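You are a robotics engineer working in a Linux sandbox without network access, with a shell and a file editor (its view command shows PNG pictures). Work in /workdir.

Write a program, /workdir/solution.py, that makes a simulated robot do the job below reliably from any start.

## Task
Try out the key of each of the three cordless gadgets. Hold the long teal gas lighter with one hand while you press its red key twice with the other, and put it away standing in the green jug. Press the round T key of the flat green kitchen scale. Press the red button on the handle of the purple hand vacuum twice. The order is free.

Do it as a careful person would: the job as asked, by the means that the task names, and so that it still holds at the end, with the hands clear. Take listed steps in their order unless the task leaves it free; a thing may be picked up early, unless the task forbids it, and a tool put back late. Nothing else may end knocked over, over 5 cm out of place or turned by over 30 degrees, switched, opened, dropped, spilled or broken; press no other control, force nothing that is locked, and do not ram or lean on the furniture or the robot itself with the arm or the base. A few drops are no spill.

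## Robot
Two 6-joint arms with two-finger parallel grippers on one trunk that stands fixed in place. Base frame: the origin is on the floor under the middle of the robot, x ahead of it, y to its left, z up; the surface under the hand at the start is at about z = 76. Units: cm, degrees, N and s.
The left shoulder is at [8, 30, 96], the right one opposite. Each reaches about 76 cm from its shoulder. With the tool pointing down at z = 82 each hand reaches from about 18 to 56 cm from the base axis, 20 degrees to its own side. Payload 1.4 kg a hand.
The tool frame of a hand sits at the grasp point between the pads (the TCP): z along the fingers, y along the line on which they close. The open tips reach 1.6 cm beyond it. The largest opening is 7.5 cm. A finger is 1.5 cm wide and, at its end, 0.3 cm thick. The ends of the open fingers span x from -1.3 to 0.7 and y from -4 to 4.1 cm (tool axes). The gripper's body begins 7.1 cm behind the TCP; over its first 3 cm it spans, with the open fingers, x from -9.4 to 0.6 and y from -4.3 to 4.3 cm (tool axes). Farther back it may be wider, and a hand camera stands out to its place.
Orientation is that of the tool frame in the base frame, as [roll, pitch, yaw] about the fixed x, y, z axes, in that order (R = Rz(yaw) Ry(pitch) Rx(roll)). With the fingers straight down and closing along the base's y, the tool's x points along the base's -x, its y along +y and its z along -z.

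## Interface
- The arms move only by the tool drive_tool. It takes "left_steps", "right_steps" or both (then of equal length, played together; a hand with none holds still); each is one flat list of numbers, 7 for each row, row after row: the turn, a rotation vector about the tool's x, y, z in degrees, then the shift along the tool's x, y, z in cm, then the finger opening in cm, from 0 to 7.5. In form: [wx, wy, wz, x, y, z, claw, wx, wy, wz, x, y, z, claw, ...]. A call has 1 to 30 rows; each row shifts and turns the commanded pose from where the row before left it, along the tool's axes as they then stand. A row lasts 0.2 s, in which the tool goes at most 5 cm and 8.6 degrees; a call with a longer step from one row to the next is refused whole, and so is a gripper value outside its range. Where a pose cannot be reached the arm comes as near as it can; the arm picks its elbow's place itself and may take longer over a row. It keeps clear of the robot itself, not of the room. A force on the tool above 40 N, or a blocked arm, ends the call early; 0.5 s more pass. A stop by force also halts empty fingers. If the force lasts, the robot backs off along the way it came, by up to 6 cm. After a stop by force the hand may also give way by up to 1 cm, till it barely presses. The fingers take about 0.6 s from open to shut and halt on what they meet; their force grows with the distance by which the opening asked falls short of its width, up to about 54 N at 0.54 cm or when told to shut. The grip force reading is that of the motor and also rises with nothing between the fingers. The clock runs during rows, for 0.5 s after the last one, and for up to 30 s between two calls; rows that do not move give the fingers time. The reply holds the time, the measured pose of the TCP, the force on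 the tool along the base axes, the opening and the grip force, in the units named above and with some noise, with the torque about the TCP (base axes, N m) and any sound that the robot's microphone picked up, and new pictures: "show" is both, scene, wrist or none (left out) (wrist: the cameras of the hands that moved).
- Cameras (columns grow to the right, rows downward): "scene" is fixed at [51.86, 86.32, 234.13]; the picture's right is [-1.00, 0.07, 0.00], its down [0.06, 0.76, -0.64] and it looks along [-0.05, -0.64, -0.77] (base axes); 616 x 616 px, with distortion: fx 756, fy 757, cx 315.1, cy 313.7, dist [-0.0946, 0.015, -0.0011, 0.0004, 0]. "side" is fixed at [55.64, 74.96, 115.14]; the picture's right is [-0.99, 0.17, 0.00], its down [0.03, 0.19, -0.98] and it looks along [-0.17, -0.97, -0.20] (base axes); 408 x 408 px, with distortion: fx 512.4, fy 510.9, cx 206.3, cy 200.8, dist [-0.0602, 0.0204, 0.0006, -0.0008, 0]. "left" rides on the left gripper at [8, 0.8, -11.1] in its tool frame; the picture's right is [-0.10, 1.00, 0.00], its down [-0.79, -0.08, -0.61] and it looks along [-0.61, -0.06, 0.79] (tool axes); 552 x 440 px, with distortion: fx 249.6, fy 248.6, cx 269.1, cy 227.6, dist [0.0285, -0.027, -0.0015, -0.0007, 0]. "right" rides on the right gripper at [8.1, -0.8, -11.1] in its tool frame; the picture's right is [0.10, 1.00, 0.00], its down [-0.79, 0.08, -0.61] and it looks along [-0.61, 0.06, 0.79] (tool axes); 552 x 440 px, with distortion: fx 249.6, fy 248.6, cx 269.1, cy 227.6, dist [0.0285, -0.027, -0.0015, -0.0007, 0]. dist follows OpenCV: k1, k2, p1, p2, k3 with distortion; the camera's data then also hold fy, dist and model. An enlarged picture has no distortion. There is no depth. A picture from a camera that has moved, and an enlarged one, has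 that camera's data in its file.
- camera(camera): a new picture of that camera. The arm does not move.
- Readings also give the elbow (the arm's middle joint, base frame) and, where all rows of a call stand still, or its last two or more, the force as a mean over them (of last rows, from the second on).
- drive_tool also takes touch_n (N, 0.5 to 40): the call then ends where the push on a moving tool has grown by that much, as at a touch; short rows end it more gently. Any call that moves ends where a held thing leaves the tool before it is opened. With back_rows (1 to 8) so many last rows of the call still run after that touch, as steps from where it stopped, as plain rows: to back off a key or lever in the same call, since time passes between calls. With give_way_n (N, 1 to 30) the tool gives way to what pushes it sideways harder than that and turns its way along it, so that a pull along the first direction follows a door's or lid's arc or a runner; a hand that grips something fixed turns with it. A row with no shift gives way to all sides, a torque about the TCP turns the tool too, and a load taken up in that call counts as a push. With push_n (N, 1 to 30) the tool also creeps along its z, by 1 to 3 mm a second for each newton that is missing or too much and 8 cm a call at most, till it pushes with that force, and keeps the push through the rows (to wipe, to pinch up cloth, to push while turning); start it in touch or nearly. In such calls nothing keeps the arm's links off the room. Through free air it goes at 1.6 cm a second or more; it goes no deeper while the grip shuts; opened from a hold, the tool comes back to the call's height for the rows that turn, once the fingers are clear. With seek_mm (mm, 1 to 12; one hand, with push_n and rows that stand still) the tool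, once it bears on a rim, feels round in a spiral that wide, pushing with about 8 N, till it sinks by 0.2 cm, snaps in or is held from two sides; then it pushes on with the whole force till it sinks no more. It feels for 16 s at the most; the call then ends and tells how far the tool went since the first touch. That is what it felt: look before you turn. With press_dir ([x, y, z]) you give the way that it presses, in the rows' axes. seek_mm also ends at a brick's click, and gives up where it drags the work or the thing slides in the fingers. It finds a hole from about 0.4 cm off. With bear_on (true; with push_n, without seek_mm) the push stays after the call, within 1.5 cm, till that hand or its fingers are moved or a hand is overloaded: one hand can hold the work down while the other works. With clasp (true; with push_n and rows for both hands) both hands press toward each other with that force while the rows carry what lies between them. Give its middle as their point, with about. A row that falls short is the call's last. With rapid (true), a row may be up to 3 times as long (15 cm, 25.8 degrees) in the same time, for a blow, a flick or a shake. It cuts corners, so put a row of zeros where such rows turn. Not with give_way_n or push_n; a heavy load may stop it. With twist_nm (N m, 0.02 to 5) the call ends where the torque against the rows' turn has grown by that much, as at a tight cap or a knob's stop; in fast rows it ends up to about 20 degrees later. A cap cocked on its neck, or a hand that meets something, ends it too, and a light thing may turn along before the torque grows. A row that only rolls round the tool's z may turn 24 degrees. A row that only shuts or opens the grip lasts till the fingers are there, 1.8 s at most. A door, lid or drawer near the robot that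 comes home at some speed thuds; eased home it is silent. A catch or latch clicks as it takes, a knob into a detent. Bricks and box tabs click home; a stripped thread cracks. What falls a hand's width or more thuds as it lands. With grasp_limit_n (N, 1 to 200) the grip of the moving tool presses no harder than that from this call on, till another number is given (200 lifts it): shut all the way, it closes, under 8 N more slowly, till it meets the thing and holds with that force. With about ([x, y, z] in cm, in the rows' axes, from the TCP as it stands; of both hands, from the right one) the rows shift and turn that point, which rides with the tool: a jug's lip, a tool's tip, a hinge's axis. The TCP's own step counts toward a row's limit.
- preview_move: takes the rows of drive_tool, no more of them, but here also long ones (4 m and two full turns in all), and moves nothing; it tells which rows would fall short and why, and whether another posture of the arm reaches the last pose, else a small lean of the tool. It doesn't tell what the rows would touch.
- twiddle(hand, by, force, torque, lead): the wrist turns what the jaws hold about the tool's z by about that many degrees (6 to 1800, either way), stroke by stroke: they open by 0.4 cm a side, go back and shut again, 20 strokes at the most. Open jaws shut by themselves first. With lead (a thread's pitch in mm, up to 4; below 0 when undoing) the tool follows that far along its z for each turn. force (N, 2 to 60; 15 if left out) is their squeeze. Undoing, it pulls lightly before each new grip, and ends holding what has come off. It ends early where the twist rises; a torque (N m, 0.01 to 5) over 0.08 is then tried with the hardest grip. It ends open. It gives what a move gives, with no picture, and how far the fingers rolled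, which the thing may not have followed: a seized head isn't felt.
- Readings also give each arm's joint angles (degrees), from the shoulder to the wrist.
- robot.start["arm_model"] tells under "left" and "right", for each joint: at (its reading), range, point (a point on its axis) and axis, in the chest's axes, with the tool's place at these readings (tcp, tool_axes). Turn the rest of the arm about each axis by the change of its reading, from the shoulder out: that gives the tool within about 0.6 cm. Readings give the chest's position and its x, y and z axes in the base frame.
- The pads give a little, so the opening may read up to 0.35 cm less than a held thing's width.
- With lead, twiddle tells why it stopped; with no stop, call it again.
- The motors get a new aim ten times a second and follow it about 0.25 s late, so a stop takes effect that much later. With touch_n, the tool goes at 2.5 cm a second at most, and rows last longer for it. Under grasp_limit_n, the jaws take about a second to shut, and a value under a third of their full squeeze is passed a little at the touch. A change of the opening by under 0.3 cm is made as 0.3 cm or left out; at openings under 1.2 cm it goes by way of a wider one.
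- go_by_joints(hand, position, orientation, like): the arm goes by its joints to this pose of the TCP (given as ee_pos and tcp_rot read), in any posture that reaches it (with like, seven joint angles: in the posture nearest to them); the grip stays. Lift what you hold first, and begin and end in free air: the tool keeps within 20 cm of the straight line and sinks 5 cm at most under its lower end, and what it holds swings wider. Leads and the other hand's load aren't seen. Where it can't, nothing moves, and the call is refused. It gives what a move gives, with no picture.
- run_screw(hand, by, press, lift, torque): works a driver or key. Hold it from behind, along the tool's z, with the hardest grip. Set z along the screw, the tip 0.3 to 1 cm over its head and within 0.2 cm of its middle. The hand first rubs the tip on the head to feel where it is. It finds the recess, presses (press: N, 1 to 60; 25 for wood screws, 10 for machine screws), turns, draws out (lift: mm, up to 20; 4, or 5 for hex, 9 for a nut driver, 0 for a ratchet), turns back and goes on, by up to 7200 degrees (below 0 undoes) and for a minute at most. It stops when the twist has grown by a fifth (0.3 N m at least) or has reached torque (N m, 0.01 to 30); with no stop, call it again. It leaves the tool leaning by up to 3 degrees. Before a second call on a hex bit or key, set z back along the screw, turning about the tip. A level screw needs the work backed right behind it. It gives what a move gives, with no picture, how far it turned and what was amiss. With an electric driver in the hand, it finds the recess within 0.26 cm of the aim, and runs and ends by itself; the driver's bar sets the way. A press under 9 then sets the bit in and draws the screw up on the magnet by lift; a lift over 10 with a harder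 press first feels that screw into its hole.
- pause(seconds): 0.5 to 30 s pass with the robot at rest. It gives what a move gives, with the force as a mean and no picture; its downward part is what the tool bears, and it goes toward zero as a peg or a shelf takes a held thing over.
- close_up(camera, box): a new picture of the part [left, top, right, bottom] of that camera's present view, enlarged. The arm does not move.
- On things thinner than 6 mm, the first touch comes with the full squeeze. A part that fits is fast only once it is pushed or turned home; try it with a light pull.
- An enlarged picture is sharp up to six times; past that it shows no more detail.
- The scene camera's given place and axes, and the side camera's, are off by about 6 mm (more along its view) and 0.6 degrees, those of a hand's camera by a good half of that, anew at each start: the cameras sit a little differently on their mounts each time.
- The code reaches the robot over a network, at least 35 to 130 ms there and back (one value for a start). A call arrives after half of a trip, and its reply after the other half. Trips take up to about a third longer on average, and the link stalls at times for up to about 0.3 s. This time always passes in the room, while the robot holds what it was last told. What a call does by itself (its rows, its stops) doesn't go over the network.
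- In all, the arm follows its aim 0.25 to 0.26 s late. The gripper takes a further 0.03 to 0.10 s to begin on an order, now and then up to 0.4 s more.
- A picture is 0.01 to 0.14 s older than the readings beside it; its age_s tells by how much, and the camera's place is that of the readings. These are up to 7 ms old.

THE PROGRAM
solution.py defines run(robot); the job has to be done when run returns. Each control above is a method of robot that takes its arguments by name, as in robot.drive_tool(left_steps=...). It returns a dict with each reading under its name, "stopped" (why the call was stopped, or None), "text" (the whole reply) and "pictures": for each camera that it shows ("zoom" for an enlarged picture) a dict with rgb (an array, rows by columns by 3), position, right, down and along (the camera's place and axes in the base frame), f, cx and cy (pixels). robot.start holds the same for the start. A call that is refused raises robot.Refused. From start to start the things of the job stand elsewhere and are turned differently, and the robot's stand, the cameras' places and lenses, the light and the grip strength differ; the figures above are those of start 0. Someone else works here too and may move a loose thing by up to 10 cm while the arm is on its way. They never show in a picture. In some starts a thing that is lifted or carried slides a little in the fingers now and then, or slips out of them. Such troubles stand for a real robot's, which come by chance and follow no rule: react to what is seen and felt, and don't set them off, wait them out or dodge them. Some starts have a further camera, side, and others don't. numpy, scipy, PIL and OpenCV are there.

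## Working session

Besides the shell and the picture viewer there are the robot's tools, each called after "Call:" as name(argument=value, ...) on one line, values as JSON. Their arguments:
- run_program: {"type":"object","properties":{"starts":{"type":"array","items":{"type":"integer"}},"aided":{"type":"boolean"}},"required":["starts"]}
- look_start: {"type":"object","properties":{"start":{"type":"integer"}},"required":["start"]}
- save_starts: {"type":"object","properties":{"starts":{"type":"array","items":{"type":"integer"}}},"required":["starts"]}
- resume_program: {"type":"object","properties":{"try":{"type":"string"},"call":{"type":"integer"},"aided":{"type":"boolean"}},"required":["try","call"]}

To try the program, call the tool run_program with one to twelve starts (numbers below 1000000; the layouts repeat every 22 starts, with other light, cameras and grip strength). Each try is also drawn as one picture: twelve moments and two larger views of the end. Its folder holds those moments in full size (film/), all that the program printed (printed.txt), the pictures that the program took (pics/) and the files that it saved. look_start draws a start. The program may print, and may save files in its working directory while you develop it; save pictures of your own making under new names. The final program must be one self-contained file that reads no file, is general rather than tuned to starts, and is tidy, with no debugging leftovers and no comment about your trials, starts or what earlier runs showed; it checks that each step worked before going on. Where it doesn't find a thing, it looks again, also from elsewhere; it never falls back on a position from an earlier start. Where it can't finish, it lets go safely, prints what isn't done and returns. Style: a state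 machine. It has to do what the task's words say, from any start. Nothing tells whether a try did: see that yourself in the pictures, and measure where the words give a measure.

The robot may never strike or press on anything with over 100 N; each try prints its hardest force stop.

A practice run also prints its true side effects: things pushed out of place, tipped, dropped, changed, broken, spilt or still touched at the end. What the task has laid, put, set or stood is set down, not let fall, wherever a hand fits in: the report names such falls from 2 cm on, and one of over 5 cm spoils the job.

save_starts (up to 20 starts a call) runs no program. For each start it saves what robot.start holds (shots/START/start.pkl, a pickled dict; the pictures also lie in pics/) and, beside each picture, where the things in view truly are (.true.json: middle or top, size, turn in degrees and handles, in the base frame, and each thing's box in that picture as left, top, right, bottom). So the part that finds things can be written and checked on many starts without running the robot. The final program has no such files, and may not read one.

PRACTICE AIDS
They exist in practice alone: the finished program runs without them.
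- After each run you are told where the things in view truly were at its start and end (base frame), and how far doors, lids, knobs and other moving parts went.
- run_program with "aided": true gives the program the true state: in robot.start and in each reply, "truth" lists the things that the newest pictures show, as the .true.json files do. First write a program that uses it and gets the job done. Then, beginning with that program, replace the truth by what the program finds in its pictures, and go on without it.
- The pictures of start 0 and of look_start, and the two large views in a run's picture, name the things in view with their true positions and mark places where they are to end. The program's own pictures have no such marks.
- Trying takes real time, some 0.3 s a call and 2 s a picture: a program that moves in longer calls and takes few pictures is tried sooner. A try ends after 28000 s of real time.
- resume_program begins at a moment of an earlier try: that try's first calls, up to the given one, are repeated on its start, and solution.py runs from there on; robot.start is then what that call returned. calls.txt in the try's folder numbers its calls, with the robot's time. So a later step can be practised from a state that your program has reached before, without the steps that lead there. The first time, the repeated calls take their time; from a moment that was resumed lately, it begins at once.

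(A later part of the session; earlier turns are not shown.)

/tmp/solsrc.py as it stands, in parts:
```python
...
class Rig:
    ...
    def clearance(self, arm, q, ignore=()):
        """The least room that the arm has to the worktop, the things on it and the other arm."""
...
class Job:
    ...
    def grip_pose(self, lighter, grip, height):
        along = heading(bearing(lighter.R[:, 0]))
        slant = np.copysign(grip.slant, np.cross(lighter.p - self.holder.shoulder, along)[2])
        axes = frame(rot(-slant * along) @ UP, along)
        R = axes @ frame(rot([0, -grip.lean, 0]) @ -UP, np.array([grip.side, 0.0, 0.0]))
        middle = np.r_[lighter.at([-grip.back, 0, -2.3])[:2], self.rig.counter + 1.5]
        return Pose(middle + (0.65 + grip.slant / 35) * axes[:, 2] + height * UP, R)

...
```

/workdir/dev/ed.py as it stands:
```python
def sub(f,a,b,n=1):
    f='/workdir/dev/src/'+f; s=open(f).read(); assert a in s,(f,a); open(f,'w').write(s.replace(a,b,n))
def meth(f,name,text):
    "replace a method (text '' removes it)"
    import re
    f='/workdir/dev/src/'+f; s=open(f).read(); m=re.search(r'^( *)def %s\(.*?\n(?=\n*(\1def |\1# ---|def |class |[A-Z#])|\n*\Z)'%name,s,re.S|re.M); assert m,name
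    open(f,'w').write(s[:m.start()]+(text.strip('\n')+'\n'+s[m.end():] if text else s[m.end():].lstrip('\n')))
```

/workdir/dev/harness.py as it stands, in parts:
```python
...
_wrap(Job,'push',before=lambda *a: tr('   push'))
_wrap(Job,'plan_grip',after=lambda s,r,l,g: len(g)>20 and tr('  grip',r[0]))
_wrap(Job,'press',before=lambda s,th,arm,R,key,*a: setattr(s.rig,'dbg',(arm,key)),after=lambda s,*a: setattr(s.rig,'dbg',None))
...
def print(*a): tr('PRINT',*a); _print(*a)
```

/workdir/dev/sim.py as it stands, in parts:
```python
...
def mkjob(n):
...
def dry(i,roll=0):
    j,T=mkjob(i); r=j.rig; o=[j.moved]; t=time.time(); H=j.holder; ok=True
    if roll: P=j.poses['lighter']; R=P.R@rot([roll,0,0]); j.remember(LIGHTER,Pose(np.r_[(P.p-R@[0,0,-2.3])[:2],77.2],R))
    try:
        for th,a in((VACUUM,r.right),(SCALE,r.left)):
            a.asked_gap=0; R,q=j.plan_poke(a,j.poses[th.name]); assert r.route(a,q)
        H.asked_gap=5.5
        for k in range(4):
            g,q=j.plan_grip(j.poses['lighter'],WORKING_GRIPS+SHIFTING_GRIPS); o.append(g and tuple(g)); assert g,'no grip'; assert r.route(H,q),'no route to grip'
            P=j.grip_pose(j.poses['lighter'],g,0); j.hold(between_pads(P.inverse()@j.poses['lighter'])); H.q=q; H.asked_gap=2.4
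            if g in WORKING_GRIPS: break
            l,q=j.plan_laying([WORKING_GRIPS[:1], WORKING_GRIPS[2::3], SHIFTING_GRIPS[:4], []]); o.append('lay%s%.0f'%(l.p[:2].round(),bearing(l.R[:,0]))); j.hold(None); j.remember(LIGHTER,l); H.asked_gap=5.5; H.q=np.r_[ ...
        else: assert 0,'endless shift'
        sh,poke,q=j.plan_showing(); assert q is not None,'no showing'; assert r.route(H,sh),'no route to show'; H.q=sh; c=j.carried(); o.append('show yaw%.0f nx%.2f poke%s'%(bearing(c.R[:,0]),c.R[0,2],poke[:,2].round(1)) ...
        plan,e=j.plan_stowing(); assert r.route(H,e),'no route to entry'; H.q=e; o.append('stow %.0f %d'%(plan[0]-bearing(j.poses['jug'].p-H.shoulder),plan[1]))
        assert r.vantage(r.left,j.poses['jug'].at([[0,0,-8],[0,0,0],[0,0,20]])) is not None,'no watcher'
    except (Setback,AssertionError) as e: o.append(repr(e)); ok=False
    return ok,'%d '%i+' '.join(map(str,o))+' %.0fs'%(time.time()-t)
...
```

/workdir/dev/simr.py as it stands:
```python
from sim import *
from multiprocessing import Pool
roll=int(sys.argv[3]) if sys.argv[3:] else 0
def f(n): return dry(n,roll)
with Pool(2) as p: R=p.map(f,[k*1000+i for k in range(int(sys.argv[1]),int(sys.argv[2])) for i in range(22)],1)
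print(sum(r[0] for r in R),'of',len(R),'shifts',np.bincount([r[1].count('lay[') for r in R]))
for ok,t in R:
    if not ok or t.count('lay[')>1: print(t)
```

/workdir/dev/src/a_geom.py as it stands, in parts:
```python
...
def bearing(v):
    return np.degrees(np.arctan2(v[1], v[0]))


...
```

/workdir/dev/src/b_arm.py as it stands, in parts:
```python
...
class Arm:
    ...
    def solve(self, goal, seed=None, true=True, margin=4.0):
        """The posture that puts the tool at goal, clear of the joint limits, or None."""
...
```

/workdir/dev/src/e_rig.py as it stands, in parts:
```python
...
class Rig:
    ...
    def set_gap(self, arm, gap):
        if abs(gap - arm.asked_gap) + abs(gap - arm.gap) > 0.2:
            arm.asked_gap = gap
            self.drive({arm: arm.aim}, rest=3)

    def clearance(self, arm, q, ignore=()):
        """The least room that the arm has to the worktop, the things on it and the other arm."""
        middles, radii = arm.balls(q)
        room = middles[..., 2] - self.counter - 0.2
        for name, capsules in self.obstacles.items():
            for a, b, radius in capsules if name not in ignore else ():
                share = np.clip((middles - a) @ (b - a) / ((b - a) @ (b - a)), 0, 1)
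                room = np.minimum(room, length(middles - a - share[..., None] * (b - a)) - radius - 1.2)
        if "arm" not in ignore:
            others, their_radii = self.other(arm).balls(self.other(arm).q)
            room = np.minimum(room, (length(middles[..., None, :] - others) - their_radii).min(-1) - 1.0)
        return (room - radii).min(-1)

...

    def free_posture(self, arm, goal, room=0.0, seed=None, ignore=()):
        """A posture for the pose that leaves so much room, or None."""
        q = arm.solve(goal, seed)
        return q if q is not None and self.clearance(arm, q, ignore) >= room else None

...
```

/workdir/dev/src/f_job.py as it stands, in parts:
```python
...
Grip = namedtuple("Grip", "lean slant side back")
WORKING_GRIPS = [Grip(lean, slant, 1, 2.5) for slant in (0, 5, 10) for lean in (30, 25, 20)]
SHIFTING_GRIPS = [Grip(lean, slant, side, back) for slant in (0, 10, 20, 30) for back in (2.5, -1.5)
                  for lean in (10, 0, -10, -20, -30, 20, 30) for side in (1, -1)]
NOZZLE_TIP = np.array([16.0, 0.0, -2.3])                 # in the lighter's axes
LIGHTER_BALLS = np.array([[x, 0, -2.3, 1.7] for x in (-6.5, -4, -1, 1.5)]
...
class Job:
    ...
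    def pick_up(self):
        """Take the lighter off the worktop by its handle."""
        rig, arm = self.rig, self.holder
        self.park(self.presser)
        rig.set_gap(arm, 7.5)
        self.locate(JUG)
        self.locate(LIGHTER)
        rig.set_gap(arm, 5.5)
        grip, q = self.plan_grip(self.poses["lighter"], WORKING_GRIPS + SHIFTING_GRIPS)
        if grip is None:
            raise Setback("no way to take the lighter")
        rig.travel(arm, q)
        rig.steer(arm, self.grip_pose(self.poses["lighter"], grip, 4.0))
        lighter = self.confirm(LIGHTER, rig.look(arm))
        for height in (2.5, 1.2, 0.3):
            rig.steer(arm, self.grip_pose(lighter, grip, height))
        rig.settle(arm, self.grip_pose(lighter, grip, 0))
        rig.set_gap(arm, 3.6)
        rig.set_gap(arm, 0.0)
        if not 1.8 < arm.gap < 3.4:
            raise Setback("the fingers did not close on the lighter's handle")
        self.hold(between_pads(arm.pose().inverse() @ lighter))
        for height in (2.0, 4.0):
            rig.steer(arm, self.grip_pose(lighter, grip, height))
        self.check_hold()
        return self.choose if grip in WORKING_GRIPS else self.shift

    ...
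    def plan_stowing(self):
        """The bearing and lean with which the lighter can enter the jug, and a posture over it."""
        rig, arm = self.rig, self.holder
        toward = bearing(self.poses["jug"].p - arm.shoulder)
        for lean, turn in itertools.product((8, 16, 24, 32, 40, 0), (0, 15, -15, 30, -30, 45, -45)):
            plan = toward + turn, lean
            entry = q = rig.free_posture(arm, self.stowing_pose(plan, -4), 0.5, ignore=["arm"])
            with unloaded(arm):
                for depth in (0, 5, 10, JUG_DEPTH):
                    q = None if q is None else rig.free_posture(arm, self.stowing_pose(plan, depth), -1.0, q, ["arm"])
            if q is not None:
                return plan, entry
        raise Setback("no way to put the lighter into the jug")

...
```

```bash
cd /workdir/dev; export OMP_NUM_THREADS=1 OPENBLAS_NUM_THREADS=1; python3 - <<'E'
from sim import *
for n in (2013,2019,4000,4004,4009,6001,6004,6012):
    j,T=mkjob(n); r=j.rig; H=j.holder; l=j.poses['lighter']; o=[]
    for gap in (5.5,4.5):
        H.asked_gap=gap; best=[]
        for g in WORKING_GRIPS+SHIFTING_GRIPS+[Grip(le,sl,si,b) for sl in (20,30,40) for b in (5,2.5,-1.5) for le in (0,10,-10,20,-20) for si in (1,-1)]:
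            q=H.solve(j.grip_pose(l,g,0)); q2=None if q is None else H.solve(j.grip_pose(l,g,6),q)
            if q2 is not None:
                ob=r.obstacles; r.obstacles={}; c0=r.clearance(H,q); r.obstacles=ob
                if c0>=0:
                    r.counter=0; best.append((round(float(min(r.clearance(H,q,['lighter']),r.clearance(H,q2))),2),tuple(g))); r.counter=76
        o.append(sorted(best)[-2:])
    print(n,l.p.round(1),round(bearing(l.R[:,0])),'vac',j.poses['vacuum'].p.round(),'jug',j.poses['jug'].p.round(),*o)
E
```

```text
2013 [ 58.8 -27.3  79.8] 80 vac [ 66. -27.  91.] jug [ 54. -50.  92.] [(-2.43, (-30, 20, 1, 2.5)), (-2.43, (30, 20, 1, 2.5))] [(-1.43, (30, 30, -1, 2.5)), (-1.37, (-30, 30, 1, 2.5))]
2019 [ 53.1 -23.9  79.8] 80 vac [ 61. -25.  91.] jug [ 56. -51.  92.] [(-1.8, (30, 20, 1, 2.5)), (-1.69, (30, 20, -1, 2.5))] [(-0.89, (0, 20, 1, 5)), (-0.65, (30, 30, -1, 2.5))]
4000 [ 57.3 -34.6  79.8] 101 vac [ 66. -26.  91.] jug [ 63. -53.  92.] [(-0.59, (0, 10, 1, 2.5)), (-0.55, (-30, 20, 1, 2.5))] [(0.34, (0, 20, 1, 2.5)), (0.79, (-30, 30, 1, 2.5))]
4004 [ 52.1 -23.5  79.8] 94 vac [ 61. -22.  91.] jug [ 54. -46.  92.] [(-0.86, (30, 20, -1, -1.5)), (-0.8, (-30, 20, -1, -1.5))] [(0.15, (-30, 30, 1, -1.5)), (0.25, (30, 30, -1, -1.5))]
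4009 [ 57.7 -20.4  79.8] -101 vac [ 66. -24.  91.] jug [ 58. -53.  92.] [(-1.23, (-30, 20, -1, -1.5)), (-1.17, (-30, 20, 1, -1.5))] [(-0.55, (-30, 30, 1, 2.5)), (-0.12, (-30, 30, 1, -1.5))]
6001 [ 51.9 -32.4  79.8] 72 vac [ 61. -30.  91.] jug [ 53. -57.  92.] [(-0.36, (30, 20, -1, 2.5)), (-0.14, (30, 20, 1, 2.5))] [(1.33, (10, 20, 1, 5)), (1.34, (20, 20, 1, 5))]
6004 [ 53.2 -21.   79.8] 91 vac [ 61. -22.  91.] jug [ 54. -46.  92.] [(-1.84, (-30, 20, 1, -1.5)), (-1.79, (30, 20, -1, -1.5))] [(-0.8, (-30, 30, 1, -1.5)), (-0.72, (30, 30, -1, -1.5))]
6012 [ 57.4 -19.5  79.8] -82 vac [ 66. -22.  91.] jug [ 51. -51.  92.] [(-0.51, (-30, 20, 1, 2.5)), (-0.37, (30, 20, 1, 2.5))] [(0.67, (0, 20, 1, 5)), (0.67, (10, 20, 1, 5))]
```

```bash
cd /workdir/dev; export OMP_NUM_THREADS=1 OPENBLAS_NUM_THREADS=1; python3 - <<'E'
from ed import *
J='f_job.py'
sub('e_rig.py','def clearance(self, arm, q, ignore=()):','def clearance(self, arm, q, ignore=(), margin=1.2):')
sub('e_rig.py','- radius - 1.2)','- radius - margin)')
meth('e_rig.py','free_posture','''
    def free_posture(self, arm, goal, room=0.0, seed=None, **leeway):
        """A posture for the pose that leaves so much room, or None."""
        q = arm.solve(goal, seed)
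        return q if q is not None and self.clearance(arm, q, **leeway) >= room else None
''')
sub(J,'-1.0, q, ["arm"])','-1.0, q, ignore=["arm"])')
meth(J,'plan_grip','''
    def plan_grip(self, lighter, grips, margins=(1.2,)):
        """The first of the grips that the holder can make, and a posture over it."""
        rig, arm = self.rig, self.holder
        for margin, grip in itertools.product(margins, grips):
            q = rig.free_posture(arm, self.grip_pose(lighter, grip, 0), ignore=["lighter"], margin=margin)
            q = None if q is None else rig.free_posture(arm, self.grip_pose(lighter, grip, 6), 0.0, q, margin=margin)
            if q is not None:
                return grip, q
        return None, None
''')
sub(J,'WORKING_GRIPS + SHIFTING_GRIPS)','WORKING_GRIPS + SHIFTING_GRIPS, (1.2, 0.5, -0.2))')
sub(J,'for back in (2.5, -1.5)','for back in (2.5, -1.5, 5.0)')
s=open('src/'+J).read().replace('5.5))','OPENING))').replace('set_gap(arm, 5.5)','set_gap(arm, OPENING)').replace("        rig.set_gap(arm, 3.6)\n","        rig.set_gap(arm, 3.4)\n")
s=s.replace('NOZZLE_TIP = ','OPENING = 4.6                                            # of the fingers as they go round its handle\nNOZZLE_TIP = ',1)
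open('src/'+J,'w').write(s)
s=open('sim.py').read().replace('5.5','OPENING').replace('WORKING_GRIPS+SHIFTING_GRIPS)','WORKING_GRIPS+SHIFTING_GRIPS,(1.2,.5,-.2))'); open('sim.py','w').write(s)
E
grep -n "OPENING" src/f_job.py; python3 sim.py 2013 2019 4000 4004 4009 6001 6004 6012; python3 simr.py 0 1 90; python3 simr.py 0 1 -90; python3 mk.py harness.py
```

```text
15:OPENING = 4.6                                            # of the fingers as they go round its handle
132:        rig.set_gap(arm, OPENING)
222:            rig.set_gap(holder, max(holder.asked_gap, OPENING))
496:        rig.set_gap(arm, OPENING)
2013 lighter[ 8. -2.] (-30, 30, 1, 5.0) lay[ 52. -22.]85 (30, 0, 1, 2.5) show yaw90 nx-0.17 poke[-0.7 -0.3 -0.6] stow 0 8 5s
2019 lighter[ 6. -5.] (30, 30, -1, 2.5) lay[ 47. -22.]85 (30, 0, 1, 2.5) show yaw90 nx-0.17 poke[-0.8  0.  -0.6] stow 0 8 4s
4000 lighter[ 4. -7.] (-30, 10, 1, 5.0) lay[ 52. -30.]70 (30, 0, 1, 2.5) show yaw90 nx-0.17 poke[-0.7 -0.3 -0.6] stow 0 8 5s
4004 lighter[4. 3.] (-30, 30, 1, -1.5) lay[ 42. -18.]100 (30, 0, 1, 2.5) show yaw90 nx-0.17 poke[-0.8  0.  -0.6] stow 0 8 4s
4009 lighter[ 6. -1.] (10, 20, -1, -1.5) lay[ 52. -22.]-80 (30, 0, 1, 2.5) show yaw90 nx-0.17 poke[-0.7 -0.3 -0.6] stow 0 8 4s
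6001 lighter[7. 2.] (10, 0, 1, 5.0) lay[ 47. -30.]70 (30, 0, 1, 2.5) show yaw90 nx-0.17 poke[-0.8  0.  -0.6] stow 0 8 4s
6004 lighter[5. 5.] (10, 20, -1, -1.5) lay[ 48. -20.]70 (30, 0, 1, 2.5) show yaw90 nx-0.17 poke[-0.8  0.  -0.6] stow 0 8 3s
6012 lighter[ 9. -3.] (10, 10, 1, 5.0) lay[ 52. -22.]-80 (30, 0, 1, 2.5) show yaw90 nx-0.17 poke[-0.7 -0.3 -0.6] stow 0 8 4s
22 of 22 shifts [13  9]
22 of 22 shifts [13  9]
```

```bash
cd /workdir; ls; ls dev; wc -l dev/src/*.py solution.py; cat dev/mk.py; cat dev/harness.py
```

```text
dev
pics
runs
shots
solution.py
start0
S.py
ba.py
ba11.pkl
ba21.pkl
ba8.pkl
brief.py
e1.py
e2.py
e3.py
e4.py
ed.py
err0.py
fitm.py
harness.py
ik1.py
ik2.py
ik3.py
lay.py
lib0.py
m1.png
m2.png
meas.py
mk.py
mont.py
runs
sag.py
sag2.py
sag3.py
shots
sim.py
simr.py
sph.py
src
src_011
stiff.py
summ.py
t1.py
t10.py
t11.py
t12.py
t13.py
t14.py
t15.py
t16.py
t17.py
t18.py
t19.py
t2.py
t20.py
t21.py
t22.py
t3.py
t4.py
t5.py
t6.py
t7.py
t8.py
t9.py
tcal.py
v.py
x1.py
x2.py
x3.py
x4.py
    90 dev/src/a_geom.py
   136 dev/src/b_arm.py
   179 dev/src/c_view.py
   166 dev/src/d_things.py
   150 dev/src/e_rig.py
   575 dev/src/f_job.py
  1375 solution.py
  2671 total
import glob,sys
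def source(): return ''.join(open(f).read() for f in sorted(glob.glob('/workdir/dev/src/[a-y]_*.py')))
if __name__=='__main__':
    s=source()
    for f in sys.argv[1:]: s+='\n\n'+open('/workdir/dev/'+f).read()
    open('/workdir/solution.py','w').write(s.rstrip('\n')+'\n')
import pickle, time, traceback
np.set_printoptions(precision=2, suppress=True, linewidth=200)
LOG=[]; TR=[]
def tr(*a): TR.append('[%d] '%(len(LOG)-1)+' '.join(str(x) for x in a))
def strip(r):
    r=dict(r)
    if 'pictures' in r: r['pictures']={k:{a:b for a,b in p.items() if a!='rgb'} for k,p in r['pictures'].items()}
    return r
TRUTH={}
def see(r):
    t=r.get('truth') or []; t=t['things'] if isinstance(t,dict) else t
    for x in t: TRUTH[x['name']]=x
class Spy:
    def __init__(s,r): s.r=r; s.start=r.start; s.Refused=r.Refused; LOG.append(('start',{},strip(r.start),None)); see(r.start); s.rig=None
    def __getattr__(s,n):
        f=getattr(s.r,n)
        def g(**k):
            r=f(**k); LOG.append((n,k,strip(r),None)); see(r); s.last=r
            ex=[l for l in r['text'].split('\n') if n=='drive_tool' and l and not l.startswith(('time','left_','right_','chest','left joints','right joints'))]
            if ex or r.get('stopped'): tr('  !',r.get('stopped'),ex)
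            return r
        return g
_run=run
def run(robot):
    try: _run(Spy(robot))
    except BaseException: tr(traceback.format_exc()); print(traceback.format_exc()[-600:])
    finally:
        pickle.dump(LOG,open('log.pkl','wb')); pickle.dump(SNAP,open('snap.pkl','wb')); open('trace.txt','w').write('\n'.join(TR)+'\n')

# ---- traces
def _truth(name):
    T=TRUTH
    try:
        if name=='lighter': t=T['lighter trigger']; return np.array(t['centre'])-np.array(t['axis'])*(0.4+t['now']), (T['gas lighter']['yaw'],T['gas lighter']['tilt'])
        if name=='vacuum': return np.array(T['hand vacuum power button']['centre'])+[0,0,.2], T['hand vacuum']['yaw']+180
        if name=='scale': return np.array(T['kitchen scale tare button']['centre'])+[0,0,.1], T['kitchen scale']['yaw']+90
        if name=='jug': y=T['jug']['yaw']; return np.array(T['jug']['centre'])+8*UP+2.35*heading(y), (y+360)%360-180
    except KeyError: pass
    return None,None
def _cmp(name,pose):
    p,y=_truth(name)
    return '%s %s yaw %.0f up %s'%(name,pose.p,bearing(pose.R[:,0]),pose.R[:,2])+('' if p is None else ' | err %s true %s'%(pose.p-p,y))
def _wrap(cls,name,before=None,after=None):
    if not hasattr(cls,name): return
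    f=getattr(cls,name)
    def g(s,*a,**k):
        if before: before(s,*a,**k)
        r=f(s,*a,**k)
        if after: after(s,r,*a,**k)
        return r
    g.__name__=name; setattr(cls,name,g)
def _now(): return next(l[2]['time'] for l in LOG[::-1] if 'time' in l[2])
SNAP={}
def _snap(s):
    SNAP[len(LOG)-1]=dict(arms=[{k:getattr(a,k) for k in 'offset shift mount q read_q aim gap asked_gap load'.split()} for a in s.rig.arms],counter=s.rig.counter,worktop=s.worktop,poses={k:tuple(v) for k,v in s.poses.items()},held=s.held and tuple(s.held),obstacles=dict(s.rig.obstacles))
for _n in 'seek survey try_vacuum try_scale pick_up shift try_lighter stow recover finish verify'.split():
    _wrap(Job,_n,before=lambda s,_n=_n: (_snap(s),tr('== %s t=%.0f'%(_n,_now()))))
_wrap(Job,'remember',after=lambda s,r,th,pose: tr('  at',_cmp(th.name,pose)))
_wrap(Job,'measure_key',after=lambda s,r,th,*a: tr('  key',_cmp(th.name,r)))
_wrap(Job,'check_hold',after=lambda s,r,*a,**k: tr('  hold',s.held.p,rotvec(s.held.R@rot([180,0,0])),'gap',s.holder.gap,_cmp('lighter',s.carried())))
_wrap(Job,'sight_key',after=lambda s,r,*a: tr('  sight',r))
_wrap(Job,'push',before=lambda *a: tr('   push'))
_wrap(Job,'plan_grip',after=lambda s,r,l,g: len(g)>20 and tr('  grip',r[0]))
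_wrap(Job,'press',before=lambda s,th,arm,R,key,*a: setattr(s.rig,'dbg',(arm,key)),after=lambda s,*a: setattr(s.rig,'dbg',None))
def _dbg(s,r,*a,**k):
    if getattr(s,'dbg',None):
        arm,key=s.dbg; L=LOG[-1][2]
        tr('    off',(arm.pose().p-fingertip_on(key(),arm.pose().R,0).p)@key().R,'F',L[arm.hand+'_contact_force'],'clicks',s.clicks,'now',[TRUTH[n]['now'] for n in ('hand vacuum power button','kitchen scale tare button','lighter trigger') if n in TRUTH])
_wrap(Rig,'drive',after=_dbg)
_fit=fit
def fit(thing,views,*a,**k):
    r=_fit(thing,views,*a,**k)
    import sys
    if sys._getframe(1).f_code.co_name!='search': tr('    fit',thing.name,len(views),r[1].astype(int).tolist())
    return r
_print=print
def print(*a): tr('PRINT',*a); _print(*a)
```

```bash
cd /workdir/dev/src; cat a_geom.py b_arm.py
```

```text
"""Try the keys of a hand vacuum, a kitchen scale and a gas lighter, and stand the lighter in a jug.

Lengths are in cm, angles in degrees and forces in N, all in the base frame unless said otherwise.
"""
import itertools
from collections import Counter, namedtuple
from contextlib import contextmanager

import cv2
import numpy as np
from scipy.spatial.transform import Rotation

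UP = np.array([0.0, 0.0, 1.0])
HANDS = ("left", "right")


class Setback(Exception):
    """A step did not work out; the state machine decides how to go on."""


# ---------------------------------------------------------------- geometry

def unit(v):
    v = np.asarray(v, float)
    return v / np.linalg.norm(v, axis=-1, keepdims=True)


def length(v):
    return np.linalg.norm(v, axis=-1)


def rot(vector):
    return Rotation.from_rotvec(np.asarray(vector, float), degrees=True).as_matrix()


def rotvec(matrix):
    return Rotation.from_matrix(matrix).as_rotvec(degrees=True)


def heading(angle):
    return np.array([np.cos(np.radians(angle)), np.sin(np.radians(angle)), 0.0])


def bearing(v):
    return np.degrees(np.arctan2(v[1], v[0]))


def frame(z, x):
    """The axes whose z is given and whose x lies nearest to the given x."""
    z = unit(z)
    x = unit(x - np.dot(x, z) * z)
    return np.column_stack([x, np.cross(z, x), z])


def leaning(toward, tilt, roll=0.0):
    """Tool axes with the fingers tilted from straight down toward a bearing, then rolled."""
    return rot([0, 0, toward]) @ rot([0, 180 - tilt, 0]) @ rot([0, 0, roll])


def in_sight(eye, points, middles, radii):
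    """Which of the points can be seen from the eye past the balls."""
    lines, middles = points - eye, middles - eye
    nearest = unit(lines) @ middles.T
    along = np.clip(nearest, 0, length(lines)[:, None] - 0.5)
    return ((middles ** 2).sum(1) - 2 * along * nearest + along ** 2 > radii ** 2).all(1)


class Pose(namedtuple("Pose", "p R")):
    """A place and its axes."""

    def at(self, local):
        return self.p + np.asarray(local, float) @ self.R.T

    def local(self, points):
        return (points - self.p) @ self.R

    def __matmul__(self, other):
        return Pose(self.at(other.p), self.R @ other.R)

    def inverse(self):
        return Pose(-self.p @ self.R, self.R.T)

    def shifted(self, by):
        return Pose(self.p + by, self.R)

    def nudged(self, step):
        """Shifted by step[:3] and turned by step[3:], both along its own axes."""
        return self @ Pose(np.asarray(step[:3], float), rot(step[3:]))


# ---------------------------------------------------------------- arms

JOINTS = [0, 1, 3, 4, 5, 6]                          # the readings that belong to real joints
SHOULDER = np.eye(6)[1]                              # a degree of the joint that lowers the whole arm
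STIFFNESS = np.array([2.44, 2.44, 2.44, 0.305, 0.305, 0.305])   # N cm per square degree
FRICTION = np.array([0.3, 0.6, 0.5, 0.4, 0.4, 0.35])     # how far the joints trail their command
PLAY = np.array([0.15, 0, 0, 0, 0.12, 0])                # backlash of the joints that bear no weight
SAG = np.array([0.3, 0.15, 0.47])                        # how far upper arm, forearm and hand bend when level
STRAIGHTEST = 31.0                                       # with a straighter elbow the force readings run wild
FINGERTIP = np.array([0.0, 0.0, 1.55])                   # middle of the shut fingers' end, tool axes
# Balls (x, y, z, radius) that cover the hand, in tool axes; a finger's y counts from its pad.
FINGER_BALLS = np.array([[0, 0.15, 1.0, 0.6], [-0.7, 0.4, -0.5, 1.2], [-0.6, 0.7, -2.6, 1.3],
                         [-3, 0.8, -2.5, 1.3], [-5.5, 0.8, -4.2, 1.3], [-8, 0.8, -4.8, 1.3]])
HAND_BALLS = np.array([[x, y, -6.8, 2.3] for x in (-1.6, -4.4, -7.2) for y in (-3, 0, 3)]
                      + [[-4.4, 0, z, 3.3] for z in (-10, -13.5, -17)]
                      + [[x, 0, -12.6, 1.2] for x in (1, 3.2, 5.4)] + [[-8, 0, -10, 1.9], [8.6, 0, -12.3, 2.4]])
NO_LOAD = np.zeros((0, 4))


class Arm:
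    """Kinematics of one arm, with the calibration that turns its readings into true poses."""

    def __init__(self, start, hand):
        model = start["arm_model"][hand]
        chest = Pose(np.array(start["chest position"]), np.array(start["chest axes"]).T)
        self.hand = hand
        self.side = 1 if hand == "left" else -1
        self.home = np.array(model["at"])[JOINTS]
        self.low, self.high = np.array(model["range"])[JOINTS].T
        self.low[2] = STRAIGHTEST
        self.points = chest.at(model["point"])[JOINTS]
        self.axes = unit(np.array(model["axis"])[JOINTS] @ chest.R.T)
        self.skews = np.cross(np.eye(3), self.axes[:, None])
        self.tool = chest @ Pose(np.array(model["tcp"]), rot(rotvec(np.array(model["tool_axes"]).T)))
        self.shoulder = self.points[1]
        self.offset, self.shift, self.mount = np.zeros(6), np.zeros(3), np.zeros(6)
        self.q = self.read_q = self.aim = self.home      # posture, as read, as commanded
        self.gap = self.asked_gap = min(7.5, start[hand + "_finger_gap"])
        self.load = NO_LOAD                              # balls that cover what the hand holds
        self.trail = []                                  # postures passed since it last travelled in free air

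    def note(self, reply):
        if self.hand + "_joint angles" in reply:
            self.read_q = np.array(reply[self.hand + "_joint angles"])[JOINTS]
            self.q = np.clip(self.q, self.read_q - PLAY, self.read_q + PLAY)
            self.gap = reply[self.hand + "_finger_gap"]

    def chain(self, q, true=True):
        """Tool place and axes, joint places and joint axes for one posture or a stack of them."""
        angles = np.radians(q + true * self.offset - self.home)
        angles[..., 1:4] += true * np.radians(SAG) * np.sin(np.radians(np.cumsum(q[..., 1:4], -1)))
        angles = angles[..., None, None]
        turns = np.eye(3) + np.sin(angles) * self.skews + (1 - np.cos(angles)) * (self.skews @ self.skews)
        R, t = np.broadcast_to(np.eye(3), turns.shape[:-3] + (3, 3)), true * self.shift
        places, axes = [], []
        for j, point in enumerate(self.points):
            places.append(R @ point + t)
            axes.append(R @ self.axes[j])
            R = R @ turns[..., j, :, :]
            t = places[-1] - R @ point
        return R @ self.tool.p + t, R @ self.tool.R, np.stack(places, -2), np.stack(axes, -2)

    def pose(self, q=None, true=True):
        return Pose(*self.chain(self.q if q is None else q, true)[:2])

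    def solve(self, goal, seed=None, true=True, margin=4.0):
        """The posture that puts the tool at goal, clear of the joint limits, or None."""
        if seed is None:
            toward = bearing(goal.p - self.shoulder)
            roll = (leaning(toward, 30).T @ goal.R)[:, 0]
            seed = [-self.side * toward, 30, 80, 50, 90, -self.side * bearing(roll)]
        q = np.clip(seed, self.low + margin, self.high - margin)
        for _ in range(30):
            p, R, places, axes = self.chain(q, true)
            error = np.r_[goal.p - p, 20 * cv2.Rodrigues(goal.R @ R.T)[0].ravel()]
            if length(error) < 0.01:
                return q
            J = np.vstack([np.cross(axes, p - places).T, 20 * axes.T])
            step = np.degrees(np.linalg.solve(J.T @ J + 0.3 * np.eye(6), J.T @ error))
            q = np.clip(q + step * min(1, 25 / np.abs(step).max()), self.low + margin, self.high - margin)
        return None

    def aim_for(self, q):
        """The command that brings the arm to a near posture: each joint past it by as much as it will trail."""
        way, lead = q - self.q, np.clip(self.aim - self.q, -3 * FRICTION, 3 * FRICTION)
        least = FRICTION * np.clip(way / 0.6, -1, 1)
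        too_little = (np.abs(way) > 0.12) & ((least - lead) * way > 0)
        return q + np.where(too_little, least, lead)

    def rows(self, way, count, rest):
        """Rows for drive_tool that ease through the postures of way and then stand still."""
        shares = (1 - np.cos(np.linspace(0, np.pi, count + 1))) / 2
        qs = np.array([np.interp(shares, np.linspace(0, 1, len(way)), joint) for joint in way.T]).T
        p, R = self.chain(qs, False)[:2]
        back = np.swapaxes(R[:-1], 1, 2)
        steps = np.c_[rotvec(back @ R[1:]), np.einsum("nij,nj->ni", back, np.diff(p, axis=0))]
        steps = np.diff(steps.cumsum(0).round(2), axis=0, prepend=0)       # the robot keeps two decimals
        return np.c_[np.vstack([steps, np.zeros((rest, 6))]), np.full(count + rest, self.asked_gap)]

    def levers(self, point):
        """For each joint, how a point of the hand moves when the joint turns by a degree."""
        _, _, places, axes = self.chain(self.q)
        return np.radians(np.cross(axes, point - places))

    def turn_for(self, point, shift):
        """The turn of shoulder and wrist that shifts a point of the hand. The elbow would make it bob."""
        turn, used = np.zeros(6), [1, 3, 4]
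        turn[used] = np.linalg.solve(self.levers(point)[used].T, shift)
        return turn

    def windup(self, point, force):
        """How far the joints have to be commanded past their place to exert force at point."""
        return self.levers(point) @ force / STIFFNESS

    def balls(self, q, loaded=True):
        """Middles and radii of balls that cover the forearm, the hand and its load."""
        p, R, places, axes = self.chain(q)
        finger = FINGER_BALLS + [0, self.asked_gap / 2, 0, 0]
        hand = np.vstack([finger, finger * [1, -1, 1, 1], HAND_BALLS] + [self.load] * loaded)
        elbow, wrist, crossing = (places[..., j, None, :] for j in (2, 3, 4))
        motor = axes[..., 4, None, :] * self.side
        crossing = crossing + ((wrist - crossing) * motor).sum(-1, keepdims=True) * motor
        forearm = wrist + np.linspace(0, 1, 6)[:, None] * (elbow - wrist)
        middles = [p[..., None, :] + hand[:, :3] @ np.swapaxes(R, -1, -2), forearm,
                   crossing + 5 * motor, crossing + 7 * motor, (crossing + wrist) / 2 + 2 * motor]
        return np.concatenate(middles, -2), np.r_[hand[:, 3], [4.0] * 6, [3.6] * 3]


@contextmanager
def unloaded(arm):
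    """Plan for a while as if the arm held nothing."""
    load, arm.load = arm.load, NO_LOAD
    yield
    arm.load = load
```

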